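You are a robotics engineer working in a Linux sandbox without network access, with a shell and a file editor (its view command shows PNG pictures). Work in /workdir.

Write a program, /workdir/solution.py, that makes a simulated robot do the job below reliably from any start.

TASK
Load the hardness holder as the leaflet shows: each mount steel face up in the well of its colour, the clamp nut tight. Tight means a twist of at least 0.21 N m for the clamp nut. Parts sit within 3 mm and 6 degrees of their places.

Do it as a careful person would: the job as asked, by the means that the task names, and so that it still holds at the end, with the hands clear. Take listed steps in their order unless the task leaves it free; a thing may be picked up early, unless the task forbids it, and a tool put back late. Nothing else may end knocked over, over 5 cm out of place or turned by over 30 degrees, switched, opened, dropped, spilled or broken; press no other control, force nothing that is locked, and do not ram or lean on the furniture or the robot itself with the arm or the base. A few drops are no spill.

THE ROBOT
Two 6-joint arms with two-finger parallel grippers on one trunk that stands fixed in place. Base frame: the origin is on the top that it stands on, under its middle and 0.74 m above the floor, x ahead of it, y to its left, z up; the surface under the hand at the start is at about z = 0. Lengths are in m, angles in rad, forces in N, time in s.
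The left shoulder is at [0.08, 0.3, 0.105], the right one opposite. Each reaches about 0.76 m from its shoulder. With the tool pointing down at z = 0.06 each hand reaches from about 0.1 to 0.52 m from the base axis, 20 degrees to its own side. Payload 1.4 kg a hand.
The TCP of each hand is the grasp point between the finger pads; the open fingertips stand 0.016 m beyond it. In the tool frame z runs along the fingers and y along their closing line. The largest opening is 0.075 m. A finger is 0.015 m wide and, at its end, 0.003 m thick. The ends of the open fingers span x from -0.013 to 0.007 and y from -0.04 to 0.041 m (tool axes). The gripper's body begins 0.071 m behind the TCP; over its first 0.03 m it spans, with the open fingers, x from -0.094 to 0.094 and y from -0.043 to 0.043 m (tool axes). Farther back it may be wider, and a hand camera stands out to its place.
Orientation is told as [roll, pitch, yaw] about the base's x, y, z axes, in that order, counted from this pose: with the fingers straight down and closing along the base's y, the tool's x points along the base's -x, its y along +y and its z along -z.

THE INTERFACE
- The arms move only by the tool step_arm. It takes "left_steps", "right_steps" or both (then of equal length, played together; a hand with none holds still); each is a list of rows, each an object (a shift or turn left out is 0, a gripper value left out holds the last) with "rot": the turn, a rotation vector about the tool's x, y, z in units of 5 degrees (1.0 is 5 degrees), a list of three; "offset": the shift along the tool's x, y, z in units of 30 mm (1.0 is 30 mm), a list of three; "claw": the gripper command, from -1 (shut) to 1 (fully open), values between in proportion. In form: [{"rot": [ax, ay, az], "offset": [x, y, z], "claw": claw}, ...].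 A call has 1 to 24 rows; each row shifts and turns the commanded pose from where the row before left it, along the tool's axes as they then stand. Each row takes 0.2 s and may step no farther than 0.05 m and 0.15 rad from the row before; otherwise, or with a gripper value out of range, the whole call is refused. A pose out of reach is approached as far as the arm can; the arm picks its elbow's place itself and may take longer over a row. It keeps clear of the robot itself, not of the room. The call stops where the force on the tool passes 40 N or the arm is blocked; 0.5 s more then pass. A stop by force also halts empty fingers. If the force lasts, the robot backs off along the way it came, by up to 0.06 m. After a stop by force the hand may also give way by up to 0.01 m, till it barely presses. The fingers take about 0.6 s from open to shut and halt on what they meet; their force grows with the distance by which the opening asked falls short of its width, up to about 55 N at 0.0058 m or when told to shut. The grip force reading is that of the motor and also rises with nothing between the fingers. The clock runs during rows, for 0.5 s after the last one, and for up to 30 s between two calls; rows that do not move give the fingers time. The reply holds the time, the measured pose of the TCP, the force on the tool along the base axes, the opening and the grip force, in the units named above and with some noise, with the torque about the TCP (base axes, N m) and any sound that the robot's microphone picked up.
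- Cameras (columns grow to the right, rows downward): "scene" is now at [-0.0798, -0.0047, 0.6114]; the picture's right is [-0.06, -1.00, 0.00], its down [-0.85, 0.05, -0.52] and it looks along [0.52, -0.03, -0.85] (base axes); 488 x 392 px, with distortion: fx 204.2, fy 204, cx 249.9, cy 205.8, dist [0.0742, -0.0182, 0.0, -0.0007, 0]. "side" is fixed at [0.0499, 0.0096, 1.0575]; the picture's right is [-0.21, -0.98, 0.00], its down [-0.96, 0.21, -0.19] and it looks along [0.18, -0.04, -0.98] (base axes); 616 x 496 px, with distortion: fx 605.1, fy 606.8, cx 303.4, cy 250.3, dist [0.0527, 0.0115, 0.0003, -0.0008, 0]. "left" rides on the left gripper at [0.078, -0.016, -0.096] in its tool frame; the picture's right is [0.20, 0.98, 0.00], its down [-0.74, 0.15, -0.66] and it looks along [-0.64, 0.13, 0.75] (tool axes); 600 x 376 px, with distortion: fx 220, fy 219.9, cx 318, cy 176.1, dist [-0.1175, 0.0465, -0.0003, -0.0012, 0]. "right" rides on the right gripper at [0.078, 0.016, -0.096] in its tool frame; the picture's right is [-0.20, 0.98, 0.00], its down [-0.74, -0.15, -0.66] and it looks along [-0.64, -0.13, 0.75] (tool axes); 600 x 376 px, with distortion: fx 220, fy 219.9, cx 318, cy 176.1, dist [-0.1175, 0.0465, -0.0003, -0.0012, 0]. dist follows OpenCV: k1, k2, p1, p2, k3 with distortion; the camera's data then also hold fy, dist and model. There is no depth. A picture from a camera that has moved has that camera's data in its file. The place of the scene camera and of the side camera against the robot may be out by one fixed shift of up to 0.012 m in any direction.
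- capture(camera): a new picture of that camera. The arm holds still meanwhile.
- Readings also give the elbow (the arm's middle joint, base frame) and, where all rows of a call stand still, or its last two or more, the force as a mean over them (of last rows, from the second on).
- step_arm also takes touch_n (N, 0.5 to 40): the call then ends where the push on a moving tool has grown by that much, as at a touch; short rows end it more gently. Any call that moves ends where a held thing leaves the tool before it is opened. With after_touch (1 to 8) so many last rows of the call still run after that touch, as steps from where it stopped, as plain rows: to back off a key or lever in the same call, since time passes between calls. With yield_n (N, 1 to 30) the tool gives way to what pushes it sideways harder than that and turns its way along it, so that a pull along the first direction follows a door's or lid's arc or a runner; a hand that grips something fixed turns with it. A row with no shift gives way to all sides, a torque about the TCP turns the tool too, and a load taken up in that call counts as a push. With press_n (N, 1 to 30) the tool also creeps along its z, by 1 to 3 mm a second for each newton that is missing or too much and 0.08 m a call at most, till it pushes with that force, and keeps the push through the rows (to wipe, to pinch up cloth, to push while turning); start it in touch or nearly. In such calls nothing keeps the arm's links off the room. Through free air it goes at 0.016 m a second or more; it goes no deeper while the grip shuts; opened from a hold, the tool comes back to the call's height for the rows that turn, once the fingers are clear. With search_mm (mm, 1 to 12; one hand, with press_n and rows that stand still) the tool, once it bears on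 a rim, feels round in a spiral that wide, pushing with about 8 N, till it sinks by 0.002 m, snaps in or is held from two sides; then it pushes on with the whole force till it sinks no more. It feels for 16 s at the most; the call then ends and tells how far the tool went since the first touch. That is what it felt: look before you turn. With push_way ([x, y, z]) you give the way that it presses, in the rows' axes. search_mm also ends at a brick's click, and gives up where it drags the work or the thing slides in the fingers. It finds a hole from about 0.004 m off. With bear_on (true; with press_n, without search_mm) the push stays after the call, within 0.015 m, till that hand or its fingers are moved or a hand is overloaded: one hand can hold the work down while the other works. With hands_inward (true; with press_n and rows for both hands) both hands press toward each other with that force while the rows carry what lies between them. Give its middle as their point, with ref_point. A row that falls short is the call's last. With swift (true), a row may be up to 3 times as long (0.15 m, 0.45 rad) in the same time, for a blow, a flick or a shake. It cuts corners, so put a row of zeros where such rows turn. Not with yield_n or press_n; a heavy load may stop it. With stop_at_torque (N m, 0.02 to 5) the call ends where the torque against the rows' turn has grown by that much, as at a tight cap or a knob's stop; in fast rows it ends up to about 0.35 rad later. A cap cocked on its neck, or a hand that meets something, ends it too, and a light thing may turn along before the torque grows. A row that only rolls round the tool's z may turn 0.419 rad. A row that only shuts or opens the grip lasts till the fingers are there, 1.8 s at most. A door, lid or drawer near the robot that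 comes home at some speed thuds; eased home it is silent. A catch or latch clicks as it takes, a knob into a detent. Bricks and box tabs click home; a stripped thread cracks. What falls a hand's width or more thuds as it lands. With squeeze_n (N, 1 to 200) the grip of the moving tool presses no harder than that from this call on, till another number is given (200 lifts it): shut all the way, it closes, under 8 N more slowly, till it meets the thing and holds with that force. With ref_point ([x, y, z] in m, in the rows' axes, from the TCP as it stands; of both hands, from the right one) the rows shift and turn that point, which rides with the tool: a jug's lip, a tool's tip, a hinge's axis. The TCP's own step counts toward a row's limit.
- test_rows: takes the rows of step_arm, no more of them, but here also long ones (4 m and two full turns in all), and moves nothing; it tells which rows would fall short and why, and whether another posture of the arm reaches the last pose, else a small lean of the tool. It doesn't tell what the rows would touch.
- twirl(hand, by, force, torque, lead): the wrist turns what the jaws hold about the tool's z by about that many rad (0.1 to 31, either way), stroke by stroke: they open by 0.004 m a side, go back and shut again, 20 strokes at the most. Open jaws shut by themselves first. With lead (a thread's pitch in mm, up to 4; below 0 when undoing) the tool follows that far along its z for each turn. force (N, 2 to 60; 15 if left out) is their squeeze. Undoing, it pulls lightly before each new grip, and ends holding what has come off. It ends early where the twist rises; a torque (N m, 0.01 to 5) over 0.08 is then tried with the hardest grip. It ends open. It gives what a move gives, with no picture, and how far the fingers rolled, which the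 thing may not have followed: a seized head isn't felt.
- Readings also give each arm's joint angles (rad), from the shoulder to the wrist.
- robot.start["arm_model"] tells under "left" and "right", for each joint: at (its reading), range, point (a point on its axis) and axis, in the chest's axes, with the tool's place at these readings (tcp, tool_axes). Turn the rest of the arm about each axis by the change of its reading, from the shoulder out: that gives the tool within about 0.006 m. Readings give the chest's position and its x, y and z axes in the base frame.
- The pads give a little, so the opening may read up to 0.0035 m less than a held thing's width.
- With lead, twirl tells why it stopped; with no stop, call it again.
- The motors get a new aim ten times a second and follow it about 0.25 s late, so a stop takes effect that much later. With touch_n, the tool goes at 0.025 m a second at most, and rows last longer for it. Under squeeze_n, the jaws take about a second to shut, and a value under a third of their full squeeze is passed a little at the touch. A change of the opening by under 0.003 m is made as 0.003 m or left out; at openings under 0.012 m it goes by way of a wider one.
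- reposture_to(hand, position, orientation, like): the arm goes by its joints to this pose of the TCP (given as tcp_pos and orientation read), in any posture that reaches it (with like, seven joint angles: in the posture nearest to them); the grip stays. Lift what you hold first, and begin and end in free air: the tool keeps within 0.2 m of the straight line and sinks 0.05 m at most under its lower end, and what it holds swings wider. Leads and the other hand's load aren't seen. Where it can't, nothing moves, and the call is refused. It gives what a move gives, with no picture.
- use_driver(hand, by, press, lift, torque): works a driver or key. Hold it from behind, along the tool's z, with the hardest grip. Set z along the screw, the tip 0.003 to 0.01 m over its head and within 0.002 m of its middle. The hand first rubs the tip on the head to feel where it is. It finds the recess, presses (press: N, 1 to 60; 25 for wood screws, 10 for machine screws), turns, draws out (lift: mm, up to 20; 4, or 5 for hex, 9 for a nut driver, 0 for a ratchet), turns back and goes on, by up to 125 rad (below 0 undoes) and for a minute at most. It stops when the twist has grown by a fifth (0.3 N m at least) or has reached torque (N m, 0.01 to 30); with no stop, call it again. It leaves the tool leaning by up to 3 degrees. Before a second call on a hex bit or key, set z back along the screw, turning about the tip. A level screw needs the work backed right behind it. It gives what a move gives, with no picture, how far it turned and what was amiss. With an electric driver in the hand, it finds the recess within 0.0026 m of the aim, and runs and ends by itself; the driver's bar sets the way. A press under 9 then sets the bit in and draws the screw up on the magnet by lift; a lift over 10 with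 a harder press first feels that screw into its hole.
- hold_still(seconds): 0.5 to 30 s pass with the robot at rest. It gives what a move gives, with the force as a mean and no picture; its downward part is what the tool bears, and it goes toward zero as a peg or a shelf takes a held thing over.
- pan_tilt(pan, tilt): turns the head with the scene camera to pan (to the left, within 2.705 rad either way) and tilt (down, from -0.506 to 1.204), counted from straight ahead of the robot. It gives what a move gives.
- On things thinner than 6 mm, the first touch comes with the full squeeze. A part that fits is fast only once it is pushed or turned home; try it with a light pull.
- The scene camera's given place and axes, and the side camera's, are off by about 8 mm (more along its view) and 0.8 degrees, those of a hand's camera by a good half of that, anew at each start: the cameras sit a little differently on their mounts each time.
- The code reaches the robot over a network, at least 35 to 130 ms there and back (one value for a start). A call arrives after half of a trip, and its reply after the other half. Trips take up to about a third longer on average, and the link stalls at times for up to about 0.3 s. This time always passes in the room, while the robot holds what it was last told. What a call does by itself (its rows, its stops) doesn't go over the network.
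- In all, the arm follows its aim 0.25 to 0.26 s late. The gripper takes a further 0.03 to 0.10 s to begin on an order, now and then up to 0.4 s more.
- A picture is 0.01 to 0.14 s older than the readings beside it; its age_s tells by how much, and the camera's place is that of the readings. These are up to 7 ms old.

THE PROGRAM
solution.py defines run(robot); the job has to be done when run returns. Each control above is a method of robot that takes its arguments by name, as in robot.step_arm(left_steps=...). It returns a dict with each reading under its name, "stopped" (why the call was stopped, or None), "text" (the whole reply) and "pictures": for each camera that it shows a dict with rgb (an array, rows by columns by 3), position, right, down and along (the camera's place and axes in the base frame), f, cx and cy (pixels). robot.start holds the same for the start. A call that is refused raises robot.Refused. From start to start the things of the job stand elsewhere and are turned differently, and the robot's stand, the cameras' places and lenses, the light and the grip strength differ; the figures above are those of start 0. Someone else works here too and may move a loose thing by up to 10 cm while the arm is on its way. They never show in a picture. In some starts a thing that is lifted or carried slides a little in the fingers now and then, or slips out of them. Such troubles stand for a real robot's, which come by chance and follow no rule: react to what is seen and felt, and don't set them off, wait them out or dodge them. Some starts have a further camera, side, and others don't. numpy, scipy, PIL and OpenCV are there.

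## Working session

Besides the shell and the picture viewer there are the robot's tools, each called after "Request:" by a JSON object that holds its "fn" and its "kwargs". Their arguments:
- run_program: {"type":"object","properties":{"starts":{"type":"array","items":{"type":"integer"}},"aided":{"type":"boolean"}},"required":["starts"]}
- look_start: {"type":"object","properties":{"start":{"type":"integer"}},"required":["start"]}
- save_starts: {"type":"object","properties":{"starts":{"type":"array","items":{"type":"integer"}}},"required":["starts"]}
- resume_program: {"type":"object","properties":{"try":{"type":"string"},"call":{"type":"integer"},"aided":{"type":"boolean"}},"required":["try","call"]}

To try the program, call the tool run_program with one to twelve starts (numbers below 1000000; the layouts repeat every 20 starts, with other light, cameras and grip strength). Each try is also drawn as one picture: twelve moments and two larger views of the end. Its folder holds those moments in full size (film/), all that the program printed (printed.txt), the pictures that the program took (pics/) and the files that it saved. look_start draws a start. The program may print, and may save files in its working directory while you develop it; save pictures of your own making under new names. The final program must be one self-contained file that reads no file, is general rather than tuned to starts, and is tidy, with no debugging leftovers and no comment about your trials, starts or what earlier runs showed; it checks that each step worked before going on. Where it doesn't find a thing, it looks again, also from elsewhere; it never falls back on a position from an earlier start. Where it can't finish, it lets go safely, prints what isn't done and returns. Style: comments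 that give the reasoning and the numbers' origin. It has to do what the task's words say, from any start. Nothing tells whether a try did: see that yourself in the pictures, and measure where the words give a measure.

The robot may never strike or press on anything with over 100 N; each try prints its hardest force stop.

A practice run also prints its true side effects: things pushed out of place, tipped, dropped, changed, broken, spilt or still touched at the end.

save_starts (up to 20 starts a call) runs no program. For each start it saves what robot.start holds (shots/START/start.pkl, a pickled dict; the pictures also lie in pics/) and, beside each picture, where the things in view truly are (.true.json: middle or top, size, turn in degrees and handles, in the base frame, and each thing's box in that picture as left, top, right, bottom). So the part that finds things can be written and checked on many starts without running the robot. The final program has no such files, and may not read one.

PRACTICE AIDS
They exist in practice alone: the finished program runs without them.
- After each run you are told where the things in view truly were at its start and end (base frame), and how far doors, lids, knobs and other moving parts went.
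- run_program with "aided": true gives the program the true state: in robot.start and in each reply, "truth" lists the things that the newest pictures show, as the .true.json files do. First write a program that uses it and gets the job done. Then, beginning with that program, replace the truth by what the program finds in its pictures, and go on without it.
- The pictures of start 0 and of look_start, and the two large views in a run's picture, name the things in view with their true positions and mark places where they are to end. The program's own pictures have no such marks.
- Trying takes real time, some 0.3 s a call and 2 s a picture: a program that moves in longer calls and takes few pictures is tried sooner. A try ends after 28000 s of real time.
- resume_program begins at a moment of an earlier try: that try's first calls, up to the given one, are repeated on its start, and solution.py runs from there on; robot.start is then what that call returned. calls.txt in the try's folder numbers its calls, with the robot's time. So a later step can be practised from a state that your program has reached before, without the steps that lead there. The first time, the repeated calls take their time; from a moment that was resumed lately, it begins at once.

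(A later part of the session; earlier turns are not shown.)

```bash
cd /workdir && ls && cat build.sh && wc -l src/*.py && cat e8.py && cat src/h_job.py src/w_run.py
```

```text
__pycache__
build.sh
devlog.py
ds.py
e2.py
e3.py
e4.py
e5.py
e6.py
e7.py
e8.py
explib.py
fing0.py
fing1.py
geo1.py
geo10.py
geo2.py
geo3.py
geo4.py
geo5.py
geo6.py
geo7.py
geo8.py
geo9.py
kin.py
kin0.py
lib.py
mock.py
mont.py
pics
replay.py
runs
shots
show.py
solution.py
src
start0
t1.py
t10.py
t11.py
t12.py
t13.py
t14.py
t15.py
t2.py
t3.py
t4.py
t5.py
t6.py
t7.py
t8.py
t9.py
v
vis0.py
#!/bin/bash
# build.sh [dev file]: joins src into solution.py
cd /workdir; cat src/[a-w]_*.py > lib.py; if [ -n "$1" ]; then cat lib.py devlog.py $1 > solution.py; else cp lib.py solution.py; fi; python3 -m py_compile solution.py
  132 src/a_geom.py
  132 src/b_vision.py
  220 src/c_world.py
  407 src/d_arm.py
  142 src/e_track.py
  195 src/f_find.py
  216 src/g_plan.py
  404 src/h_job.py
    6 src/w_run.py
 1854 total
STOP_BEFORE_NUT = True
# ------------------------------------------------------------------------------------------------
# The job
# ------------------------------------------------------------------------------------------------

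SQUEEZE = 30            # N; the parts are solid, and this keeps them from swivelling at a touch
THREAD_PITCH = 1.5      # mm


class GiveUp(Exception):
    """The job cannot be carried on; the message says what is not done."""


class Job:
    def __init__(self, robot):
        self.robot, self.world, self.arms, self.arm = robot, World(), [], None

    def run(self):
        self.set_up()
        world = self.world
        self.search(world.parts, whole=True)
        mounts = {part: Seat(part, WELLS[part.colour], FLOOR, PLATE[4], .0008, [0.], self.arms)
                  for part in world.mounts}
        pins = {part: Seat(part, (x, 0), FLOOR, PLATE[4], .0007, YAWS, self.arms)
                for part, x in zip(world.pins, (PIN_CIRCLE, -PIN_CIRCLE))}
        self.load(mounts)
        self.load(pins)
        floor = COVER_SEAT
        for part, yaws in ((world.cover, [0, np.pi]), (world.washer, YAWS)):
            self.load({part: Seat(part, (0, 0), floor, STUD[3], .0008, yaws, self.arms)})
            floor += part.height
        if STOP_BEFORE_NUT: return  #D
        nearest = min(self.arms, key=lambda arm: np.linalg.norm(arm.foot[:2]))
        self.load({world.nut: Seat(world.nut, (0, 0), floor, STUD[3], .0008, YAWS, [nearest])})
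        self.park()

    # -- the arms take turns --

    def set_up(self):
        picture = self.robot.start['pictures']['scene']
        for pan, head_tilt in ((0, 1.), (-.3, .9), (.3, .9), (0, 1.2), (None, None)):
            found = locate_holder(picture)
            if found:
                break
            if pan is None:
                raise GiveUp('the holder was not found, so nothing is loaded')
            self.robot.pan_tilt(pan=pan, tilt=head_tilt)
            picture = self.robot.capture(camera='scene')['pictures']['scene']
        for hand in ('right', 'left'):
            arm = Arm(self.robot, hand, self.world, *found)
            arm.calibrate_camera(self.robot.start['pictures'][hand])
            p, R = arm.pose()
            arm.glide(p + [-.02, 0, .05], R)
            self.arms.append(arm)

    def park(self):
        """Swing the working arm out and up, where it is out of the other's way and view."""
        if self.arm:
            self.arm.travel(np.array([.5 * self.arm.side, .1, -.1, -.25, 0, 0]))
        self.arm = None

    def use(self, arm):
        if self.arm is not arm:
            self.park()
        self.arm, tried = arm, []
        while not arm.anchored:
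            cost, posture, ray = viewpoint(arm, np.array([0, .02 * arm.side, PLATE[4]]), .26,
                                           tried=tried)
            if len(tried) > 4 or np.isinf(cost):
                raise GiveUp(f'the {arm.hand} hand camera does not find the holder')
            tried.append(ray)
            arm.travel(posture)
            arm.look()

    def recover(self):
        """After a stop: draw back upwards, and make sure of the commanded pose again."""
        arm = self.arm
        if arm and not arm.in_step:
            try:
                p, R = arm.pose()
                arm.glide(p + .03 * UP, R, free=False)
            except Interrupted:
                pass
            arm.resync()

    # -- looking --

    def look_at(self, target, distance, wanted=-UP, tried=None):
        """A picture of the target from the hand that is best placed, or None if there is none."""
        tried = [] if tried is None else tried
        choices = [viewpoint(arm, target, distance, wanted, tried) + (arm,) for arm in self.arms]
        cost, posture, ray, arm = min(choices, key=lambda c: c[0] + .8 * (c[3] is not self.arm))
        if np.isinf(cost):
            return None
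        tried.append(ray)
        try:
            self.use(arm)
            arm.travel(posture, gap=WIDEST)
        except Interrupted:
            self.recover()
            return None
        return arm.look()

    def search(self, wanted, whole=False):
        """Look over the bench till these parts are found, outwards from where one was last seen.

        The `whole` search covers the board and its surroundings first in any case, from the left.
        """
        world, sightings = self.world, []
        spots = np.mgrid[-.16:.161:.04, -.42:.421:.04, 0:1].reshape(3, -1).T
        spots[:, 2] = ground(spots) + .01
        usual = np.abs(spots[:, 1] - .02) < .37
        order = (np.abs(spots[:, 1]) + (spots[:, 1] < -.03) + 2 * ~usual if whole
                 else np.linalg.norm(spots - world.last_seen, axis=1))
        tried = []
        for least in (.5, .35):
            unseen = np.ones(len(spots), bool)
            while unseen.any():
                if not (whole and (unseen & usual).any()):
                    assign(world, sightings, least if whole else .6)
                    if all(part.p is not None for part in wanted):
                        return
                first = np.flatnonzero(unseen)[order[unseen].argmin()]
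                near = unseen & (np.linalg.norm(spots - spots[first], axis=1) < .13)
                unseen[first] = False
                view = self.look_at(spots[near].mean(0), .26, tried=list(tried))
                if view:
                    sightings += observe(view, world, world.loose())
                    ray = spots - view.p
                    unseen &= ~(view.shows(circle([0, 0, 0], .018, 4)[:, None, :3] + spots).all(0)
                                & (np.linalg.norm(ray, axis=1) < .36) & (unit(ray)[:, 2] < -.68)
                                & ~behind_plate(view.p, spots))
                    note('search', [p.name for p in world.missing()])  #D
            assign(world, sightings, least)
            if all(part.p is not None for part in wanted):
                return
            # The second round looks on a slant, which brings other glare and other shadows.
            tried, whole = [-UP], False

    def inspect(self, part):
        """Look closely at a part, from several sides if need be, till its steel face is known."""
        tried, votes = [], 0
        for attempt in range(5):
            axis = part.R[:, 2] * (-1) ** attempt
            wanted = -unit(UP + axis) if abs(axis[2]) < .5 else -axis * np.sign(axis[2])
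            view = self.look_at(part.p, .19, wanted, tried)
            if view:
                part.quality = 0.
                before = part.p
                observe(view, self.world, self.near(part.p))
                note('inspect', part)  #D
                if part.p is None:
                    self.world.mirages.append(((part.kind, part.colour), before))
                    return
                if part.quality and (part.kind != 'mount' or part.steel == 'seen'):
                    return
                R = facing(view, part.p, part.R)
                marks = part.quality and face_marks(view, part, part.p, R)
                if marks and marks[0] < .2:
                    votes -= np.sign(R[:, 2] @ part.R[:, 2])
                # Two looks at a plain end, and none at the other, put the steel on that other.
                if abs(votes) > 1:
                    break
        if votes:
            part.R, part.steel = part.R if votes > 0 else part.R @ DOWN, 'inferred'

    def near(self, p):
        return [part for part in self.world.loose() if part is not self.arm.held
                and part.p is not None and np.linalg.norm(part.p - p) < part.solids[0][1] + .09]

    # -- one part after another --

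    def load(self, seats):
        """Seat these parts, each time the one that is easiest to get hold of."""
        def awkwardness(part):
            if part.p is None:
                return -1
            return min([np.inf] + [cost for arm in self.arms for cost in grips(arm, part)[0][:1]])

        while not all(part.seated for part in seats):
            part = min((part for part in seats if not part.seated), key=awkwardness)
            self.bring(part, seats[part])

    def bring(self, part, seat):
        """Move a part to its seat, by whatever steps that takes; with no seat, just out of the way."""
        for _ in range(24):
            try:
                if self.arm and self.arm.held:
                    if self.put(part, seat) and (part.seated or not seat):
                        return
                elif part.p is None:
                    self.search([part])
                    if part.p is None:
                        raise GiveUp(f'the {part.name} was not found')
                elif part.doubts or not part.quality or (part.kind == 'mount' and not part.steel):
                    self.inspect(part)
                    part.quality, part.doubts = part.quality or 1., 0
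                    part.steel = part.steel or (part.p is not None and 'inferred')
                else:
                    self.pick(part, seat)
            except Interrupted as why:
                note('INTERRUPTED', why)  #D
                self.recover()
        raise GiveUp(f'the {part.name} would not go to its place')

    def pick(self, part, seat):
        world = self.world
        move = plan(world, self.arms, part, seat, {arm: grips(arm, part) for arm in self.arms})
        note('plan', part, move)  #D
        if np.isinf(move.cost):
            raise GiveUp(f'there is no way to take the {part.name}')
        arm = move.arm
        self.use(arm)

        def target(back):
            p, R = grip_pose(part, part.p, part.R, move.yaw, move.pitch)
            return p + back * unit(UP - R[2, 1] * R[:, 1]), R

        def measure(parts):
            part.quality = 0.
            observe(arm.look(), world, parts)
            note('  pick', part, arm, part.p is not None and target(0))  #D
            if part.p is None or not part.quality:
                part.doubts += 1
                raise Interrupted('the part is not where it was')

        # The aim will lie about 12 mm under the tool, and it is the aim that the robot judges.
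        arm.travel(arm.solve(*target(.035))[0], gap=opening(part),
                   beyond=[arm.solve(*target(-.012))[0]])
        before = part.p
        measure(self.near(part.p))
        now = plan(world, self.arms, part, seat, {arm: grips(arm, part, [move.yaw], [move.pitch])})
        if now.cost > move.cost + 2.5 or np.linalg.norm(part.p - before) > .02:
            raise Interrupted('things are not as they were seen before')
        for back in (.014, 0):
            for _ in range(3):
                arm.glide(*target(back), stride=.015)
                measure([part])
                (p, R), (wanted, _) = arm.pose(), target(back)
                if (np.abs((p - wanted) @ R) < ([.004, .003, .004] if back else [.002, .003, .0015])).all():
                    break
        arm.set_fingers(0, squeeze_n=SQUEEZE)
        arm.send([{}] * 2)
        p, R = arm.pose()
        note('  shut %.1f' % (arm.gap * 1e3))  #D
        # The pads give, so the reading is up to 3.5 mm short of the width.
        if not -.0055 < arm.gap - 2 * part.radius < .002:
            self.let_go(part, opening(part))
            part.quality = 0.
            raise Interrupted('the fingers did not close on the part')
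        place = R.T @ (part.p - p)
        arm.held, arm.grip = part, (place * [1, 0, 1], R.T @ part.R)
        self.feel()
        arm.glide(p + .03 * UP, R, stride=.015)
        self.feel()

    def feel(self):
        """Take a picture, and measure both the arm and the part that it holds."""
        arm = self.arm
        seen = measure_grip(arm.look(), arm)
        note('  feel', arm.held, arm)  #D
        return seen

    def let_go(self, part, gap):
        """Open the fingers, and draw them up clear of the part."""
        arm = self.arm
        arm.held = None
        arm.set_fingers(gap)
        p, R = arm.pose()
        arm.glide(p + .04 * unit(UP - R[2, 1] * R[:, 1]), R, stride=.015, free=False)

    def put(self, part, seat):
        """Put the held part in its seat if this grip allows, else down on the board."""
        arm = self.arm
        ways = (np.zeros(1), np.zeros(1), np.zeros(1), arm.grip[0][None], arm.grip[1][None])
        move = plan(self.world, self.arms, part, seat, {arm: ways})
        note('put', part, move)  #D
        if np.isinf(move.cost):
            raise GiveUp(f'there is nowhere to put the {part.name}')
        if move.final:
            self.insert(part, seat, move)
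        else:
            self.set_down(part, move)
        return True

    def holding_at(self, p, R):
        """The tool's pose that puts the held part in this one."""
        place, axes = self.arm.grip
        return p - R @ axes.T @ place, R @ axes.T

    def set_down(self, part, move):
        arm, world = self.arm, self.world
        arm.travel(arm.solve(*self.holding_at(move.p + .025 * UP, move.R))[0],
                   beyond=[arm.solve(*self.holding_at(move.p - .012 * UP, move.R))[0]])
        view = arm.look()
        measure_grip(view, arm)
        observe(view, world, self.near(move.p))
        if any(np.linalg.norm((centre - move.p)[:2]) < radius + part.solids[0][1] + .008
               for centre, _, radius, _ in world.cylinders([part])):
            raise Interrupted('the spot is no longer free')
        arm.glide(*self.holding_at(move.p + .006 * UP, move.R), stride=.015)
        self.feel()
        # Aiming 3 mm too low makes sure of the touch and presses with some 3 N.
        p, R = arm.pose()
        arm.glide(p - (part.p[2] - part.rise(part.R) - BOARD[4] + .003) * UP, R, stride=.006,
                  free=False)
        arm.carry_along()
        if tilt(part.R) < 1:
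            part.R = turn(2, spin(part.R))
        else:
            part.R = rotation(np.cross(part.R[:, 2], unit(part.R[:, 2] * [1, 1, 0]))) @ part.R
        part.p, part.quality = np.r_[part.p[:2], BOARD[4] + part.rise(part.R)], 0.
        self.let_go(part, opening(part))
        observe(arm.look(), world, [part])
        note('  set down', part)  #D

    def line_up(self, part, seat, R, first):
        """Bring the held part to 1.5 mm over its seat's rim. Gives how far it is off the middle.

        A joint that reverses stops some mm off, but one that keeps its way stops where it did the
        step before. So all six come in from one side in even steps, which teach their lags.
        """
        arm = self.arm

        def posture(steps):
            p, tool = self.holding_at(seat.p + (seat.rim - seat.floor + .0015) * UP, R)
            q = arm.solve(p, tool)[0]
            step = q - arm.solve(p + .005 * UP, tool)[0]
            step = np.where(np.abs(step) > .004, step, np.copysign(.004, np.round(step, 3) + 1e-6))
            return np.clip(q - steps * step + BACKLASH * np.sign(step), JOINT_LOW, JOINT_HIGH)

        if first:
            arm.travel(posture(5.5), posture(3), beyond=[arm.solve(
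                *self.holding_at(seat.p - .012 * UP, R))[0]])
            self.feel()
        else:
            arm.follow([posture(3.5)], stride=.015)
        for steps in (2, 1, 0):
            arm.follow([posture(steps)], stride=.015)
            if steps < 2:
                self.feel()
        return np.linalg.norm((part.p - part.height / 2 * part.R[:, 2] - seat.p)[:2])

    def sink(self, part, level, beyond):
        """Lower the held part straight down till its underside should be at this level.

        The aim goes `beyond` it, and the arm gives 1 N for each mm. Tells how far it falls short.
        """
        arm = self.arm
        p, R = arm.pose()
        arm.glide(p - (part.p[2] - part.height / 2 - level + beyond) * UP, R, stride=.008, free=False)
        self.feel()
        return part.p[2] - part.height / 2 - level

    def insert(self, part, seat, move):
        arm = self.arm
        for attempt in range(6):
            miss = self.line_up(part, seat, move.R, attempt == 0)
            note('  lined up %.1f' % (miss * 1e3), 'yaw %.1f' % np.degrees(wrap(spin(part.R) - spin(move.R))))  #D
            if miss > seat.play * (1 + .4 * attempt):
                continue
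            if part.kind == 'nut':
                return self.screw_on(part, seat)
            if self.sink(part, seat.rim - .006, .001) < .003:
                break
            note('  STUCK')  #D
        else:
            raise Interrupted('the part does not go in')
        if part.kind == 'cover':
            self.sink(part, FLOOR + self.world.pins[0].height + .002, 0)
            for twist in (0, .02, -.02, .04, -.04):
                p, R = arm.pose()
                error = wrap(spin(move.R) - spin(part.R))
                note('  cover yaw %.2f' % np.degrees(error))  #D
                if twist or abs(error) > .008:
                    arm.glide(p, turn(2, error + twist) @ R, free=False)
                if self.sink(part, seat.floor + .008, .001) < .003:
                    break
                note('  STUCK on pins')  #D
        self.sink(part, seat.floor, .003)
        self.let_go(part, 2 * part.radius + .007)
        self.check(part, seat)

    def check(self, part, seat):
        """See whether the part that was let go is in its seat; if not, find out where it is."""
        view, tried = self.arm.look(), []
        for _ in range(3):
            if view:
                fit = refit(view, self.world, part, (seat.p, turn(2, spin(part.R))),
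                            np.diag([.0007, .0007, .0005]), [0, 0, .02 * (part.kind == 'cover')])
                note('  check %.2f %d' % (fit.support, fit.used), (fit.p - seat.p) * 1e3)  #D
                if fit.support > .6 and np.linalg.norm(fit.p - seat.p) < .002:
                    adopt(view, part, fit.p, fit.R)
                    part.seated = True
                    note('SEATED', part)  #D
                    return
            view = self.look_at(seat.p, .18, unit(np.array([0, 0, -1.5]) + unit((seat.p - self.arm.foot) * [1, 1, 0])), tried)
        self.world.last_seen = seat.p
        part.forget()

    def screw_on(self, part, seat):
        raise GiveUp('nut')


def run(robot):
    job = Job(robot)
    try:
        job.run()
    except GiveUp as why:
        print('Not done:', why)
```

```bash
cd /workdir && cat src/a_geom.py src/c_world.py devlog.py
```

```text
"""Load the hardness holder as its leaflet shows.

Order of work: six mounts, two guide pins, window cover, washer, clamp nut.

The arms are soft and their readings are off by degrees, so nothing is done on readings alone.
Each hand camera is calibrated against its own fingers, and every picture is matched against the
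known edges of the holder and its board. That keeps an error model of each arm up to date, and a
part, the fingers and the part's seat are always measured in one and the same picture.

Unless said otherwise, lengths are in m and poses are in the holder's frame: origin on the table
under the stud, x towards the leaflet, z up. Sizes of things were measured in camera pictures.
"""
import itertools

import cv2
import numpy as np
from scipy.spatial.transform import Rotation

# ------------------------------------------------------------------------------------------------
# Geometry and kinematics
# ------------------------------------------------------------------------------------------------

UP = np.array([0., 0., 1.])
DOWN = np.diag([-1., 1., -1.])      # tool axes with the fingers down and closing along y
SIDE = {'left': 1, 'right': -1}

# The chain of robot.start['arm_model'], written as six turns about coordinate axes, each followed
# by a link. The limits are the model's ranges in these angles, less a margin for the joints' lag.
JOINT_AXES = (2, 1, 1, 1, 0, 2)
LINKS = np.array([[.02, 0, 0], [0, 0, .264], [.245, 0, .06], [0, 0, -.074], [0, 0, 0],
                  [-.044, 0, -.1663]])
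JOINT_LOW = np.array([-2.3, -1.47, -1.48, -3.04, -1.47, -2.0])
JOINT_HIGH = np.array([2.3, 1.99, 1.0, -.085, 1.47, 2.0])


def unit(v):
    return v / (np.linalg.norm(v, axis=-1, keepdims=True) + 1e-12)


def wrap(angle, period=2 * np.pi):
    return (angle + period / 2) % period - period / 2


def turn(axis, angle):
    """Rotation matrices about a coordinate axis, for any array of angles."""
    c, s = np.cos(angle), np.sin(angle)
    i, j = (axis + 1) % 3, (axis + 2) % 3
    R = np.zeros(np.shape(angle) + (3, 3))
    R[..., axis, axis] = 1
    R[..., i, i], R[..., i, j], R[..., j, i], R[..., j, j] = c, -s, s, c
    return R


def rotation(vector):
    return cv2.Rodrigues(np.array(vector, float))[0]


def rotation_vector(R):
    return Rotation.from_matrix(R).as_rotvec()


def apply(R, v):
    return np.einsum('...ij,...j->...i', R, v)


def transposed(R):
    return np.swapaxes(R, -1, -2)


def tilt(R):
    """Angle between the z axis of these frames and the vertical."""
    return np.arccos(np.clip(R[..., 2, 2], -1, 1))


def spin(R):
    """Their turn about the vertical, once they are tipped upright."""
    return np.arctan2(R[..., 1, 0] - R[..., 0, 1], R[..., 0, 0] + R[..., 1, 1])


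def tipped_to(axis):
    """The smallest rotation that takes the vertical to this axis."""
    across = np.cross(UP, axis) + [1e-9, 0, 0]
    return rotation(unit(across) * np.arccos(np.clip(axis[2], -1, 1)))


def chain(q):
    """Tool pose, joint places and joint axes from the arm's shoulder, for arrays of postures."""
    p, R, places, axes = np.zeros(q.shape[:-1] + (3,)), np.eye(3), [], []
    for j, axis in enumerate(JOINT_AXES):
        R = R @ turn(axis, q[..., j])
        places.append(p)
        axes.append(R[..., axis])
        p = p + R @ LINKS[j]
    return p, R @ DOWN, np.stack(places, -2), np.stack(axes, -2)


def inverse(p, R):
    """Elbow-up joint angles for tool poses, and how far (m) each lies inside the arm's reach."""
    wrist = p - R @ DOWN @ LINKS[5]
    swing = np.arctan2(wrist[..., 1], wrist[..., 0])
    M = turn(2, -swing) @ R @ DOWN
    pitch = np.arctan2(M[..., 0, 2], M[..., 2, 2])
    u = np.hypot(wrist[..., 0], wrist[..., 1]) - LINKS[0, 0] - LINKS[3, 2] * np.sin(pitch)
    v = wrist[..., 2] - LINKS[3, 2] * np.cos(pitch)
    upper, fore, d = LINKS[1, 2], np.linalg.norm(LINKS[2]), np.hypot(u, v)
    lift = np.arctan2(u, v) - np.arccos(np.clip(
        (upper ** 2 + d ** 2 - fore ** 2) / (2 * upper * d), -1, 1))
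    elbow = np.arccos(np.clip((d ** 2 - upper ** 2 - fore ** 2) / (2 * upper * fore), -1, 1)) \
        - np.arctan2(LINKS[2, 0], LINKS[2, 2])
    q = np.stack([swing, lift, elbow, pitch - lift - elbow,
                  -np.arcsin(np.clip(M[..., 1, 2], -1, 1)),
                  np.arctan2(M[..., 1, 0], M[..., 1, 1])], -1)
    return q, upper + fore - d


def joint_margin(q):
    return np.minimum(q - JOINT_LOW, JOINT_HIGH - q).min(-1)


def gravity_torques(q):
    """Rough joint loads (N m); they only give the shape of the links' sag, whose size is fitted."""
    _, R, places, axes = chain(q)
    centres = [(places[..., j, :] + places[..., j + 1, :]) / 2 for j in (1, 2, 3)]
    centres += [places[..., 4, :] + depth * R[..., 2] for depth in (.02, .07)]
    torques = np.zeros(q.shape)
    for link, (centre, mass) in enumerate(zip(centres, (1.3, 1.0, .4, .35, .6)), 2):
        arm = centre[..., None, :] - places[..., :link, :]
        torques[..., :link] += 9.81 * mass * (axes[..., :link, 1] * arm[..., 0]
                                              - axes[..., :link, 0] * arm[..., 1])
    return torques


# ------------------------------------------------------------------------------------------------
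# The holder, its board and the parts
# ------------------------------------------------------------------------------------------------

# Boxes as (low x, low y, high x, high y, top).
BOARD = (-.0898, -.33, .1595, .33, .010)
PLATE = (-.08, -.085, .08, .085, .030)
# Upright cylinders as (x, y, radius, top): the stud, two empty pin stands and the washer's stand.
STUD = (0., 0., .005, .079)
STANDS = [(.085, .14, .0108, .0205), (.085, .20, .0108, .0205), (-.05, .265, .0108, .018)]
WELL_CIRCLE, RING_INNER, RING_OUTER = .054, .0162, .0216
PIN_CIRCLE, PIN_HOLE = .066, .0065
FLOOR = .022        # of the wells and of the pins' holes
COVER_SEAT = FLOOR + .020       # the cover lies on the mounts
# The wells' colours (RGB), counter-clockwise from 30 degrees.
COLOURS = {'green': (60, 160, 90), 'blue': (70, 120, 200), 'yellow': (240, 200, 60),
           'white': (240, 240, 240), 'black': (40, 40, 40), 'red': (210, 70, 70)}
WELLS = {name: turn(2, np.radians(30 + 60 * k)) @ [WELL_CIRCLE, 0, PLATE[4]]
         for k, name in enumerate(COLOURS)}
PLATE_GREY = 80
COVER_RADIUS, COVER_PLATE, WINDOW, BORE = .078, .005, .0127, .0056
# Each kind of part as cylinders on one axis, the widest first: middle, radius and height.
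SOLIDS = {'mount': [(0, .015, .020)], 'pin': [(0, .006, .034)], 'washer': [(0, .0146, .004)],
          'cover': [(-.0075, COVER_RADIUS, COVER_PLATE), (0, .018, .020)],
          'nut': [(.0025, .0175, .011), (0, .011, .016)]}
BRIGHT_RINGS = [name for name in COLOURS if name != 'black']


def fixture_edges(eye):
    """The edges of holder and board that stand out cleanly when seen from this place."""
    edges = []
    for name in BRIGHT_RINGS:
        step = np.subtract(COLOURS[name], PLATE_GREY)
        edges += [circle(WELLS[name], RING_OUTER, 40, -step),
                  circle(WELLS[name], RING_INNER, 28, step)]
    # Only edges that fall away from the camera: at the others a side face and its shadow blur
    # together. The board is grey and the table is brown, hence a step from blue to red.
    for (x0, y0, x1, y1, top), step, spacing in ((PLATE, ANY, .006), (BOARD, (1, 0, -1), .007)):
        corners = np.array([[x1, y1, top], [x0, y1, top], [x0, y0, top], [x1, y0, top]])
        for a, b in zip(corners, np.roll(corners, -1, 0)):
            if unit(np.cross(b - a, UP)) @ (eye - a) < -.005:
                edges.append(line(a, b, int(np.linalg.norm(b - a) / spacing), step))
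    for x, y, radius, top in STANDS[:2]:
        away = np.arctan2(y - eye[1], x - eye[0])
        edges.append(arc([x, y, top], radius, away + np.linspace(-1.3, 1.3, 10), (-1, -1, -1)))
    return np.vstack(edges)


def inside(box, xy, margin=0.):
    return ((xy[..., :2] > np.subtract(box[:2], margin))
            & (xy[..., :2] < np.add(box[2:4], margin))).all(-1)


def ground(xy):
    """Height of the plate, the board or the table at these places."""
    return np.where(inside(PLATE, xy), PLATE[4], np.where(inside(BOARD, xy), BOARD[4], 0.))


def behind_cylinder(eye, points, centre, axis, radius, height):
    """Which points a cylinder hides from the eye."""
    start, rays = eye - centre, points - eye
    rise = rays @ axis
    caps = (np.array([[-.5], [.5]]) * height - start @ axis) / np.where(rise == 0, 1e-9, rise)
    enter, leave = np.maximum(caps.min(0), 0), np.minimum(caps.max(0), .995)
    start, rays = start - (start @ axis) * axis, rays - rise[:, None] * axis
    nearest = np.clip(-(rays @ start) / ((rays ** 2).sum(1) + 1e-12), enter, leave)
    return (enter < leave) & (np.linalg.norm(start + nearest[:, None] * rays, axis=1) < radius)


def behind_plate(eye, points):
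    low, high = np.array([*PLATE[:2], 0]), np.array([*PLATE[2:4], PLATE[4] - .001])
    faces = (np.array([low, high])[:, None] - eye) / (points - eye + 1e-12)
    return faces.min(0).max(1) < np.minimum(faces.max(0).min(1), .99)


class Part:
    """A loose part. Its pose (p, R) has p in its middle and z along its axis; None if unknown."""

    def __init__(self, name, kind, colour):
        self.name, self.kind, self.colour, self.solids = name, kind, colour, SOLIDS[kind]
        # The radius by which it is gripped, and its whole height.
        self.radius = self.solids[kind == 'cover'][1]
        self.height = self.solids[-1][2]
        self.forget()

    def forget(self):
        self.p = self.R = None
        self.seated = False
        self.steel = None       # 'seen' or 'inferred' once z is known to be a mount's steel face
        self.quality, self.doubts = 0., 0   # of the sighting behind the pose; misses since then

    def rise(self, R):
        """Height of its middle over its lowest point."""
        cosine = R[..., 2, 2]
        return np.max([radius * np.sqrt(np.maximum(1 - cosine ** 2, 0)) - middle * cosine
                       + height / 2 * np.abs(cosine) for middle, radius, height in self.solids], 0)


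class World:
    """What is known of the parts, and the two questions asked of it: hidden? and how clear?"""

    def __init__(self):
        self.mounts = [Part(name + ' mount', 'mount', name) for name in COLOURS]
        self.pins = [Part(name + ' guide pin', 'pin', 'brass') for name in ('first', 'second')]
        self.cover = Part('window cover', 'cover', 'white')
        self.washer = Part('washer', 'washer', 'brass')
        self.nut = Part('clamp nut', 'nut', 'black')
        self.parts = self.mounts + self.pins + [self.cover, self.washer, self.nut]
        self.posts = [STUD] + STANDS
        self.last_seen = np.zeros(3)        # where a search should begin
        self.mirages = []       # sightings that came to nothing when looked at from near by

    def missing(self):
        return [part for part in self.parts if part.p is None]

    def loose(self):
        return [part for part in self.parts if not part.seated]

    def cylinders(self, but=()):
        """Middle, axis, radius and height of everything round."""
        for x, y, radius, top in self.posts:
            yield np.array([x, y, top / 2]), UP, radius, top
        for part in self.parts:
            if part.p is not None and part not in but:
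                for z, radius, height in part.solids:
                    yield part.p + z * part.R[:, 2], part.R[:, 2], radius, height

    def hidden(self, eye, points, but=()):
        hidden = behind_plate(eye, points)
        for centre, axis, radius, height in self.cylinders(but):
            # A point on the cylinder's own rim is not behind it.
            own = np.linalg.norm(np.cross(points - centre, axis), axis=1) - radius
            own = (np.abs(own) < 3e-4) & (np.abs((points - centre) @ axis) < height / 2 + 3e-4)
            hidden |= behind_cylinder(eye, points, centre, axis, radius + .0015, height) & ~own
        return hidden

    def clearance(self, points, but=()):
        """Distance of points from the nearest thing, below zero inside it.

        Height counts double: it is held more surely than place, and a touch from above is mild.
        """
        def gap(aside, above):
            return np.where((aside > 0) & (above > 0), np.hypot(aside, 2 * above),
                            np.maximum(aside, 2 * above))

        x, y, z = np.moveaxis(points, -1, 0)
        # The leaflet stands 2 cm or more behind the board and leans back by 27 degrees.
        clear = np.minimum(2 * z, BOARD[2] + .02 + .5 * z - x)
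        for x0, y0, x1, y1, top in (BOARD, PLATE):
            aside = np.maximum(np.maximum(x0 - x, x - x1), np.maximum(y0 - y, y - y1))
            clear = np.minimum(clear, gap(aside, z - top))
        for centre, axis, radius, height in self.cylinders(but):
            offset = points - centre
            along = offset @ axis
            aside = np.sqrt(np.maximum((offset ** 2).sum(-1) - along ** 2, 0)) - radius
            if abs(axis[2]) > .98:
                clear = np.minimum(clear, gap(aside, offset[..., 2] - height / 2))
            else:
                clear = np.minimum(clear, np.maximum(aside, np.abs(along) - height / 2))
        return clear


def over_clutter(points):
    """Height of points over the heaps of cloth that may lie 5 cm or more off the board's ends."""
    beyond = np.abs(points[..., 1]) - BOARD[3] - .05
    return points[..., 2] - np.minimum(1.5 * beyond, np.where(points[..., 1] > 0, .15, .06))


def find_rings(view, low, high, yaws, slack):
    """Look for the five bright rings in their pattern, over the given stretch of the table.

    Each ring may lie up to `slack` grid steps off its place in the pattern. Gives the rings'
    middles, the pattern's turn and a merit from 0 to 1.
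    """
    pitch = .002
    points, image = view.plan_view(low, high, PLATE[4], pitch)
    radius = np.hypot(*np.mgrid[-13:14, -13:14]) * pitch
    off = np.abs(radius - (RING_INNER + RING_OUTER) / 2)
    band, beside = off < .0025, (off > .004) & (off < .008)
    ringness = cv2.filter2D(image, -1, (band / band.sum() - beside / beside.sum()))
    ringness *= view.shows(points)[..., None]
    maps = []
    for name in BRIGHT_RINGS:
        # Only the part of the response that has the ring's own colour counts.
        own = ringness @ unit(np.subtract(COLOURS[name], PLATE_GREY))
        own = np.maximum(own - np.sqrt(np.maximum((ringness ** 2).sum(-1) - own ** 2, 0)), 0)
        maps.append((own / (own + 20)).astype(np.float32))
    window = np.ones((2 * slack + 1,) * 2)
    loose = [cv2.dilate(m, window) for m in maps]
    best = (-1,)
    for yaw in yaws:
        shifts = [np.round((turn(2, yaw) @ WELLS[name])[:2] / pitch).astype(int)
                  for name in BRIGHT_RINGS]
        total = np.mean([np.roll(m, -shift, (0, 1)) for m, shift in zip(loose, shifts)], 0)
        if total.max() > best[0]:
            best = total.max(), yaw, np.add(np.unravel_index(total.argmax(), total.shape), shifts)
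    merit, yaw, cells = best
    middles = []
    for m, cell in zip(maps, cells):
        near = (cell + np.argwhere(window) - slack) % m.shape
        middles.append(points[tuple(near[m[tuple(near.T)].argmax()])])
    return np.array(middles), yaw, merit


def locate_holder(picture):
    """The holder's place and turn in the robot's frame from a scene picture, or None."""
    view = View(picture)
    middles, yaw, merit = find_rings(view, (.05, -.5), (.65, .5), np.radians(range(0, 360, 3)), 1)
    if merit < .25:
        return None
    pattern = np.array([WELLS[name] for name in BRIGHT_RINGS])
    origin = (middles - pattern @ turn(2, yaw).T).mean(0)
    edges = fixture_edges(turn(2, -yaw) @ (view.p - origin))

    def pose(z):
        return origin + [.005 * z[0], .005 * z[1], 0], turn(2, yaw + .05 * z[2])

    return pose(Fit(view, lambda z: moved(edges, *pose(z)), 3, (4, 3, 2, 2)).z)




# ---- dev logging ----
import pickle, time, traceback, contextlib
np.set_printoptions(precision=1, suppress=True, linewidth=250)
STOP_BEFORE_NUT = False
class Tap:
    def __init__(s, robot):
        s._r = robot; s.start = robot.start; s.Refused = robot.Refused; s.n = 0; s.log = [('start', robot.start)]; s.truth = robot.start.get('truth'); s.t0 = time.time(); s.clock = 0; s.pics = 0; s.notes = {}
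    def __getattr__(s, name):
        f = getattr(s._r, name)
        def call(**k):
            r = f(**k); s.n += 1; s.pics += name == 'capture'
            c = dict(r); s.truth = r.get('truth') or s.truth; s.clock = r.get('clock', s.clock)
            if r.get('pictures'): c['pictures'] = {a: {x: y for x, y in b.items() if x != 'rgb'} for a, b in r['pictures'].items()}
            s.log.append((name, s.n, k, c)); return r
        return call
    def save(s):
        pickle.dump(s.log, open('log.pkl', 'wb')); pickle.dump(s.notes, open('views.pkl', 'wb')); print('calls', s.n, 'clock', s.clock, 'real %.0f' % (time.time() - s.t0))
NAMES = dict(mount='polished mount', pin='guide pin', cover='window cover', washer='clamp washer', nut='clamp nut')
def true_of(part):
    if not TAP.truth or part.p is None: return ''
    H = np.array([t['centre'] for t in TAP.start['truth'] if t['name'] == 'holder base'][0]) * [1, 1, 0]
    c = [(np.array(t['centre']) - H, t) for t in TAP.truth if t['name'] == NAMES[part.kind]]
    if not c: return ''
    c, t = min(c, key=lambda c: np.linalg.norm(c[0] - part.p))
    return ' true(%d %d %d T%d y%d)' % (*np.round(c * 1e3), t['tilt'], wrap(t['yaw'] + 90, 360))
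def note(*items):
    out = []; arm = None
    for x in items:
        if isinstance(x, Part):
            out.append(x.name.split()[0] + (' ?' if x.p is None else ' (%.1f %.1f %.1f T%.0f y%.0f) q%.1f %s' % (*x.p * 1e3, np.degrees(tilt(x.R)), np.degrees(spin(x.R)), x.quality, x.steel or '')) + true_of(x))
        elif isinstance(x, Arm):
            arm = x; out.append('fix %.2f/%d' % (x.view.fit.support, x.view.fit.used))
            if x.held and hasattr(x, 'last_fit'): out.append('sup %.2f grip %s %s gap %.1f F %s' % (x.last_fit.support, x.grip[0] * 1e3, x.grip[1][:2, 2] * 57.3, x.gap * 1e3, x.force))
        elif isinstance(x, Move):
            out.append('none' if x.arm is None else '%s cost %.1f yaw %.0f pitch %.0f %s %s T%.0f' % (x.arm.hand, x.cost, np.degrees(x.yaw), np.degrees(x.pitch), 'FINAL' if x.final else 'relay', x.p * 1e3, np.degrees(tilt(x.R))))
        elif isinstance(x, tuple): out.append('err %s' % ((arm.pose()[0] - x[0]) @ x[1] * 1e3))
        else: out.append(str(x))
    print(TAP.n, *out)
_look = Arm.look
def look(self):
    self.view = v = _look(self)
    TAP.notes[TAP.n] = dict(n=TAP.n, hand=self.hand, p=v.p, R=v.R, trusted=v.trusted, gap=self.gap, tool=self.pose(), cam=(self.camera_place, self.camera_axes), held=self.held and self.held.name, parts={p.name: (p.p, p.R, p.seated) for p in self.world.parts})
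    return v
Arm.look = look
_run = run
def run(robot):
    global TAP
    TAP = Tap(robot); err = None
    with open('out.txt', 'w', buffering=1) as f, contextlib.redirect_stdout(f):
        try: _run(TAP)
        except Exception: err = traceback.format_exc(); print(err)
    if err: print(err[-400:])
    print(''.join(l for l in open('out.txt') if 'Not done' in l), end='')
    TAP.save()
```

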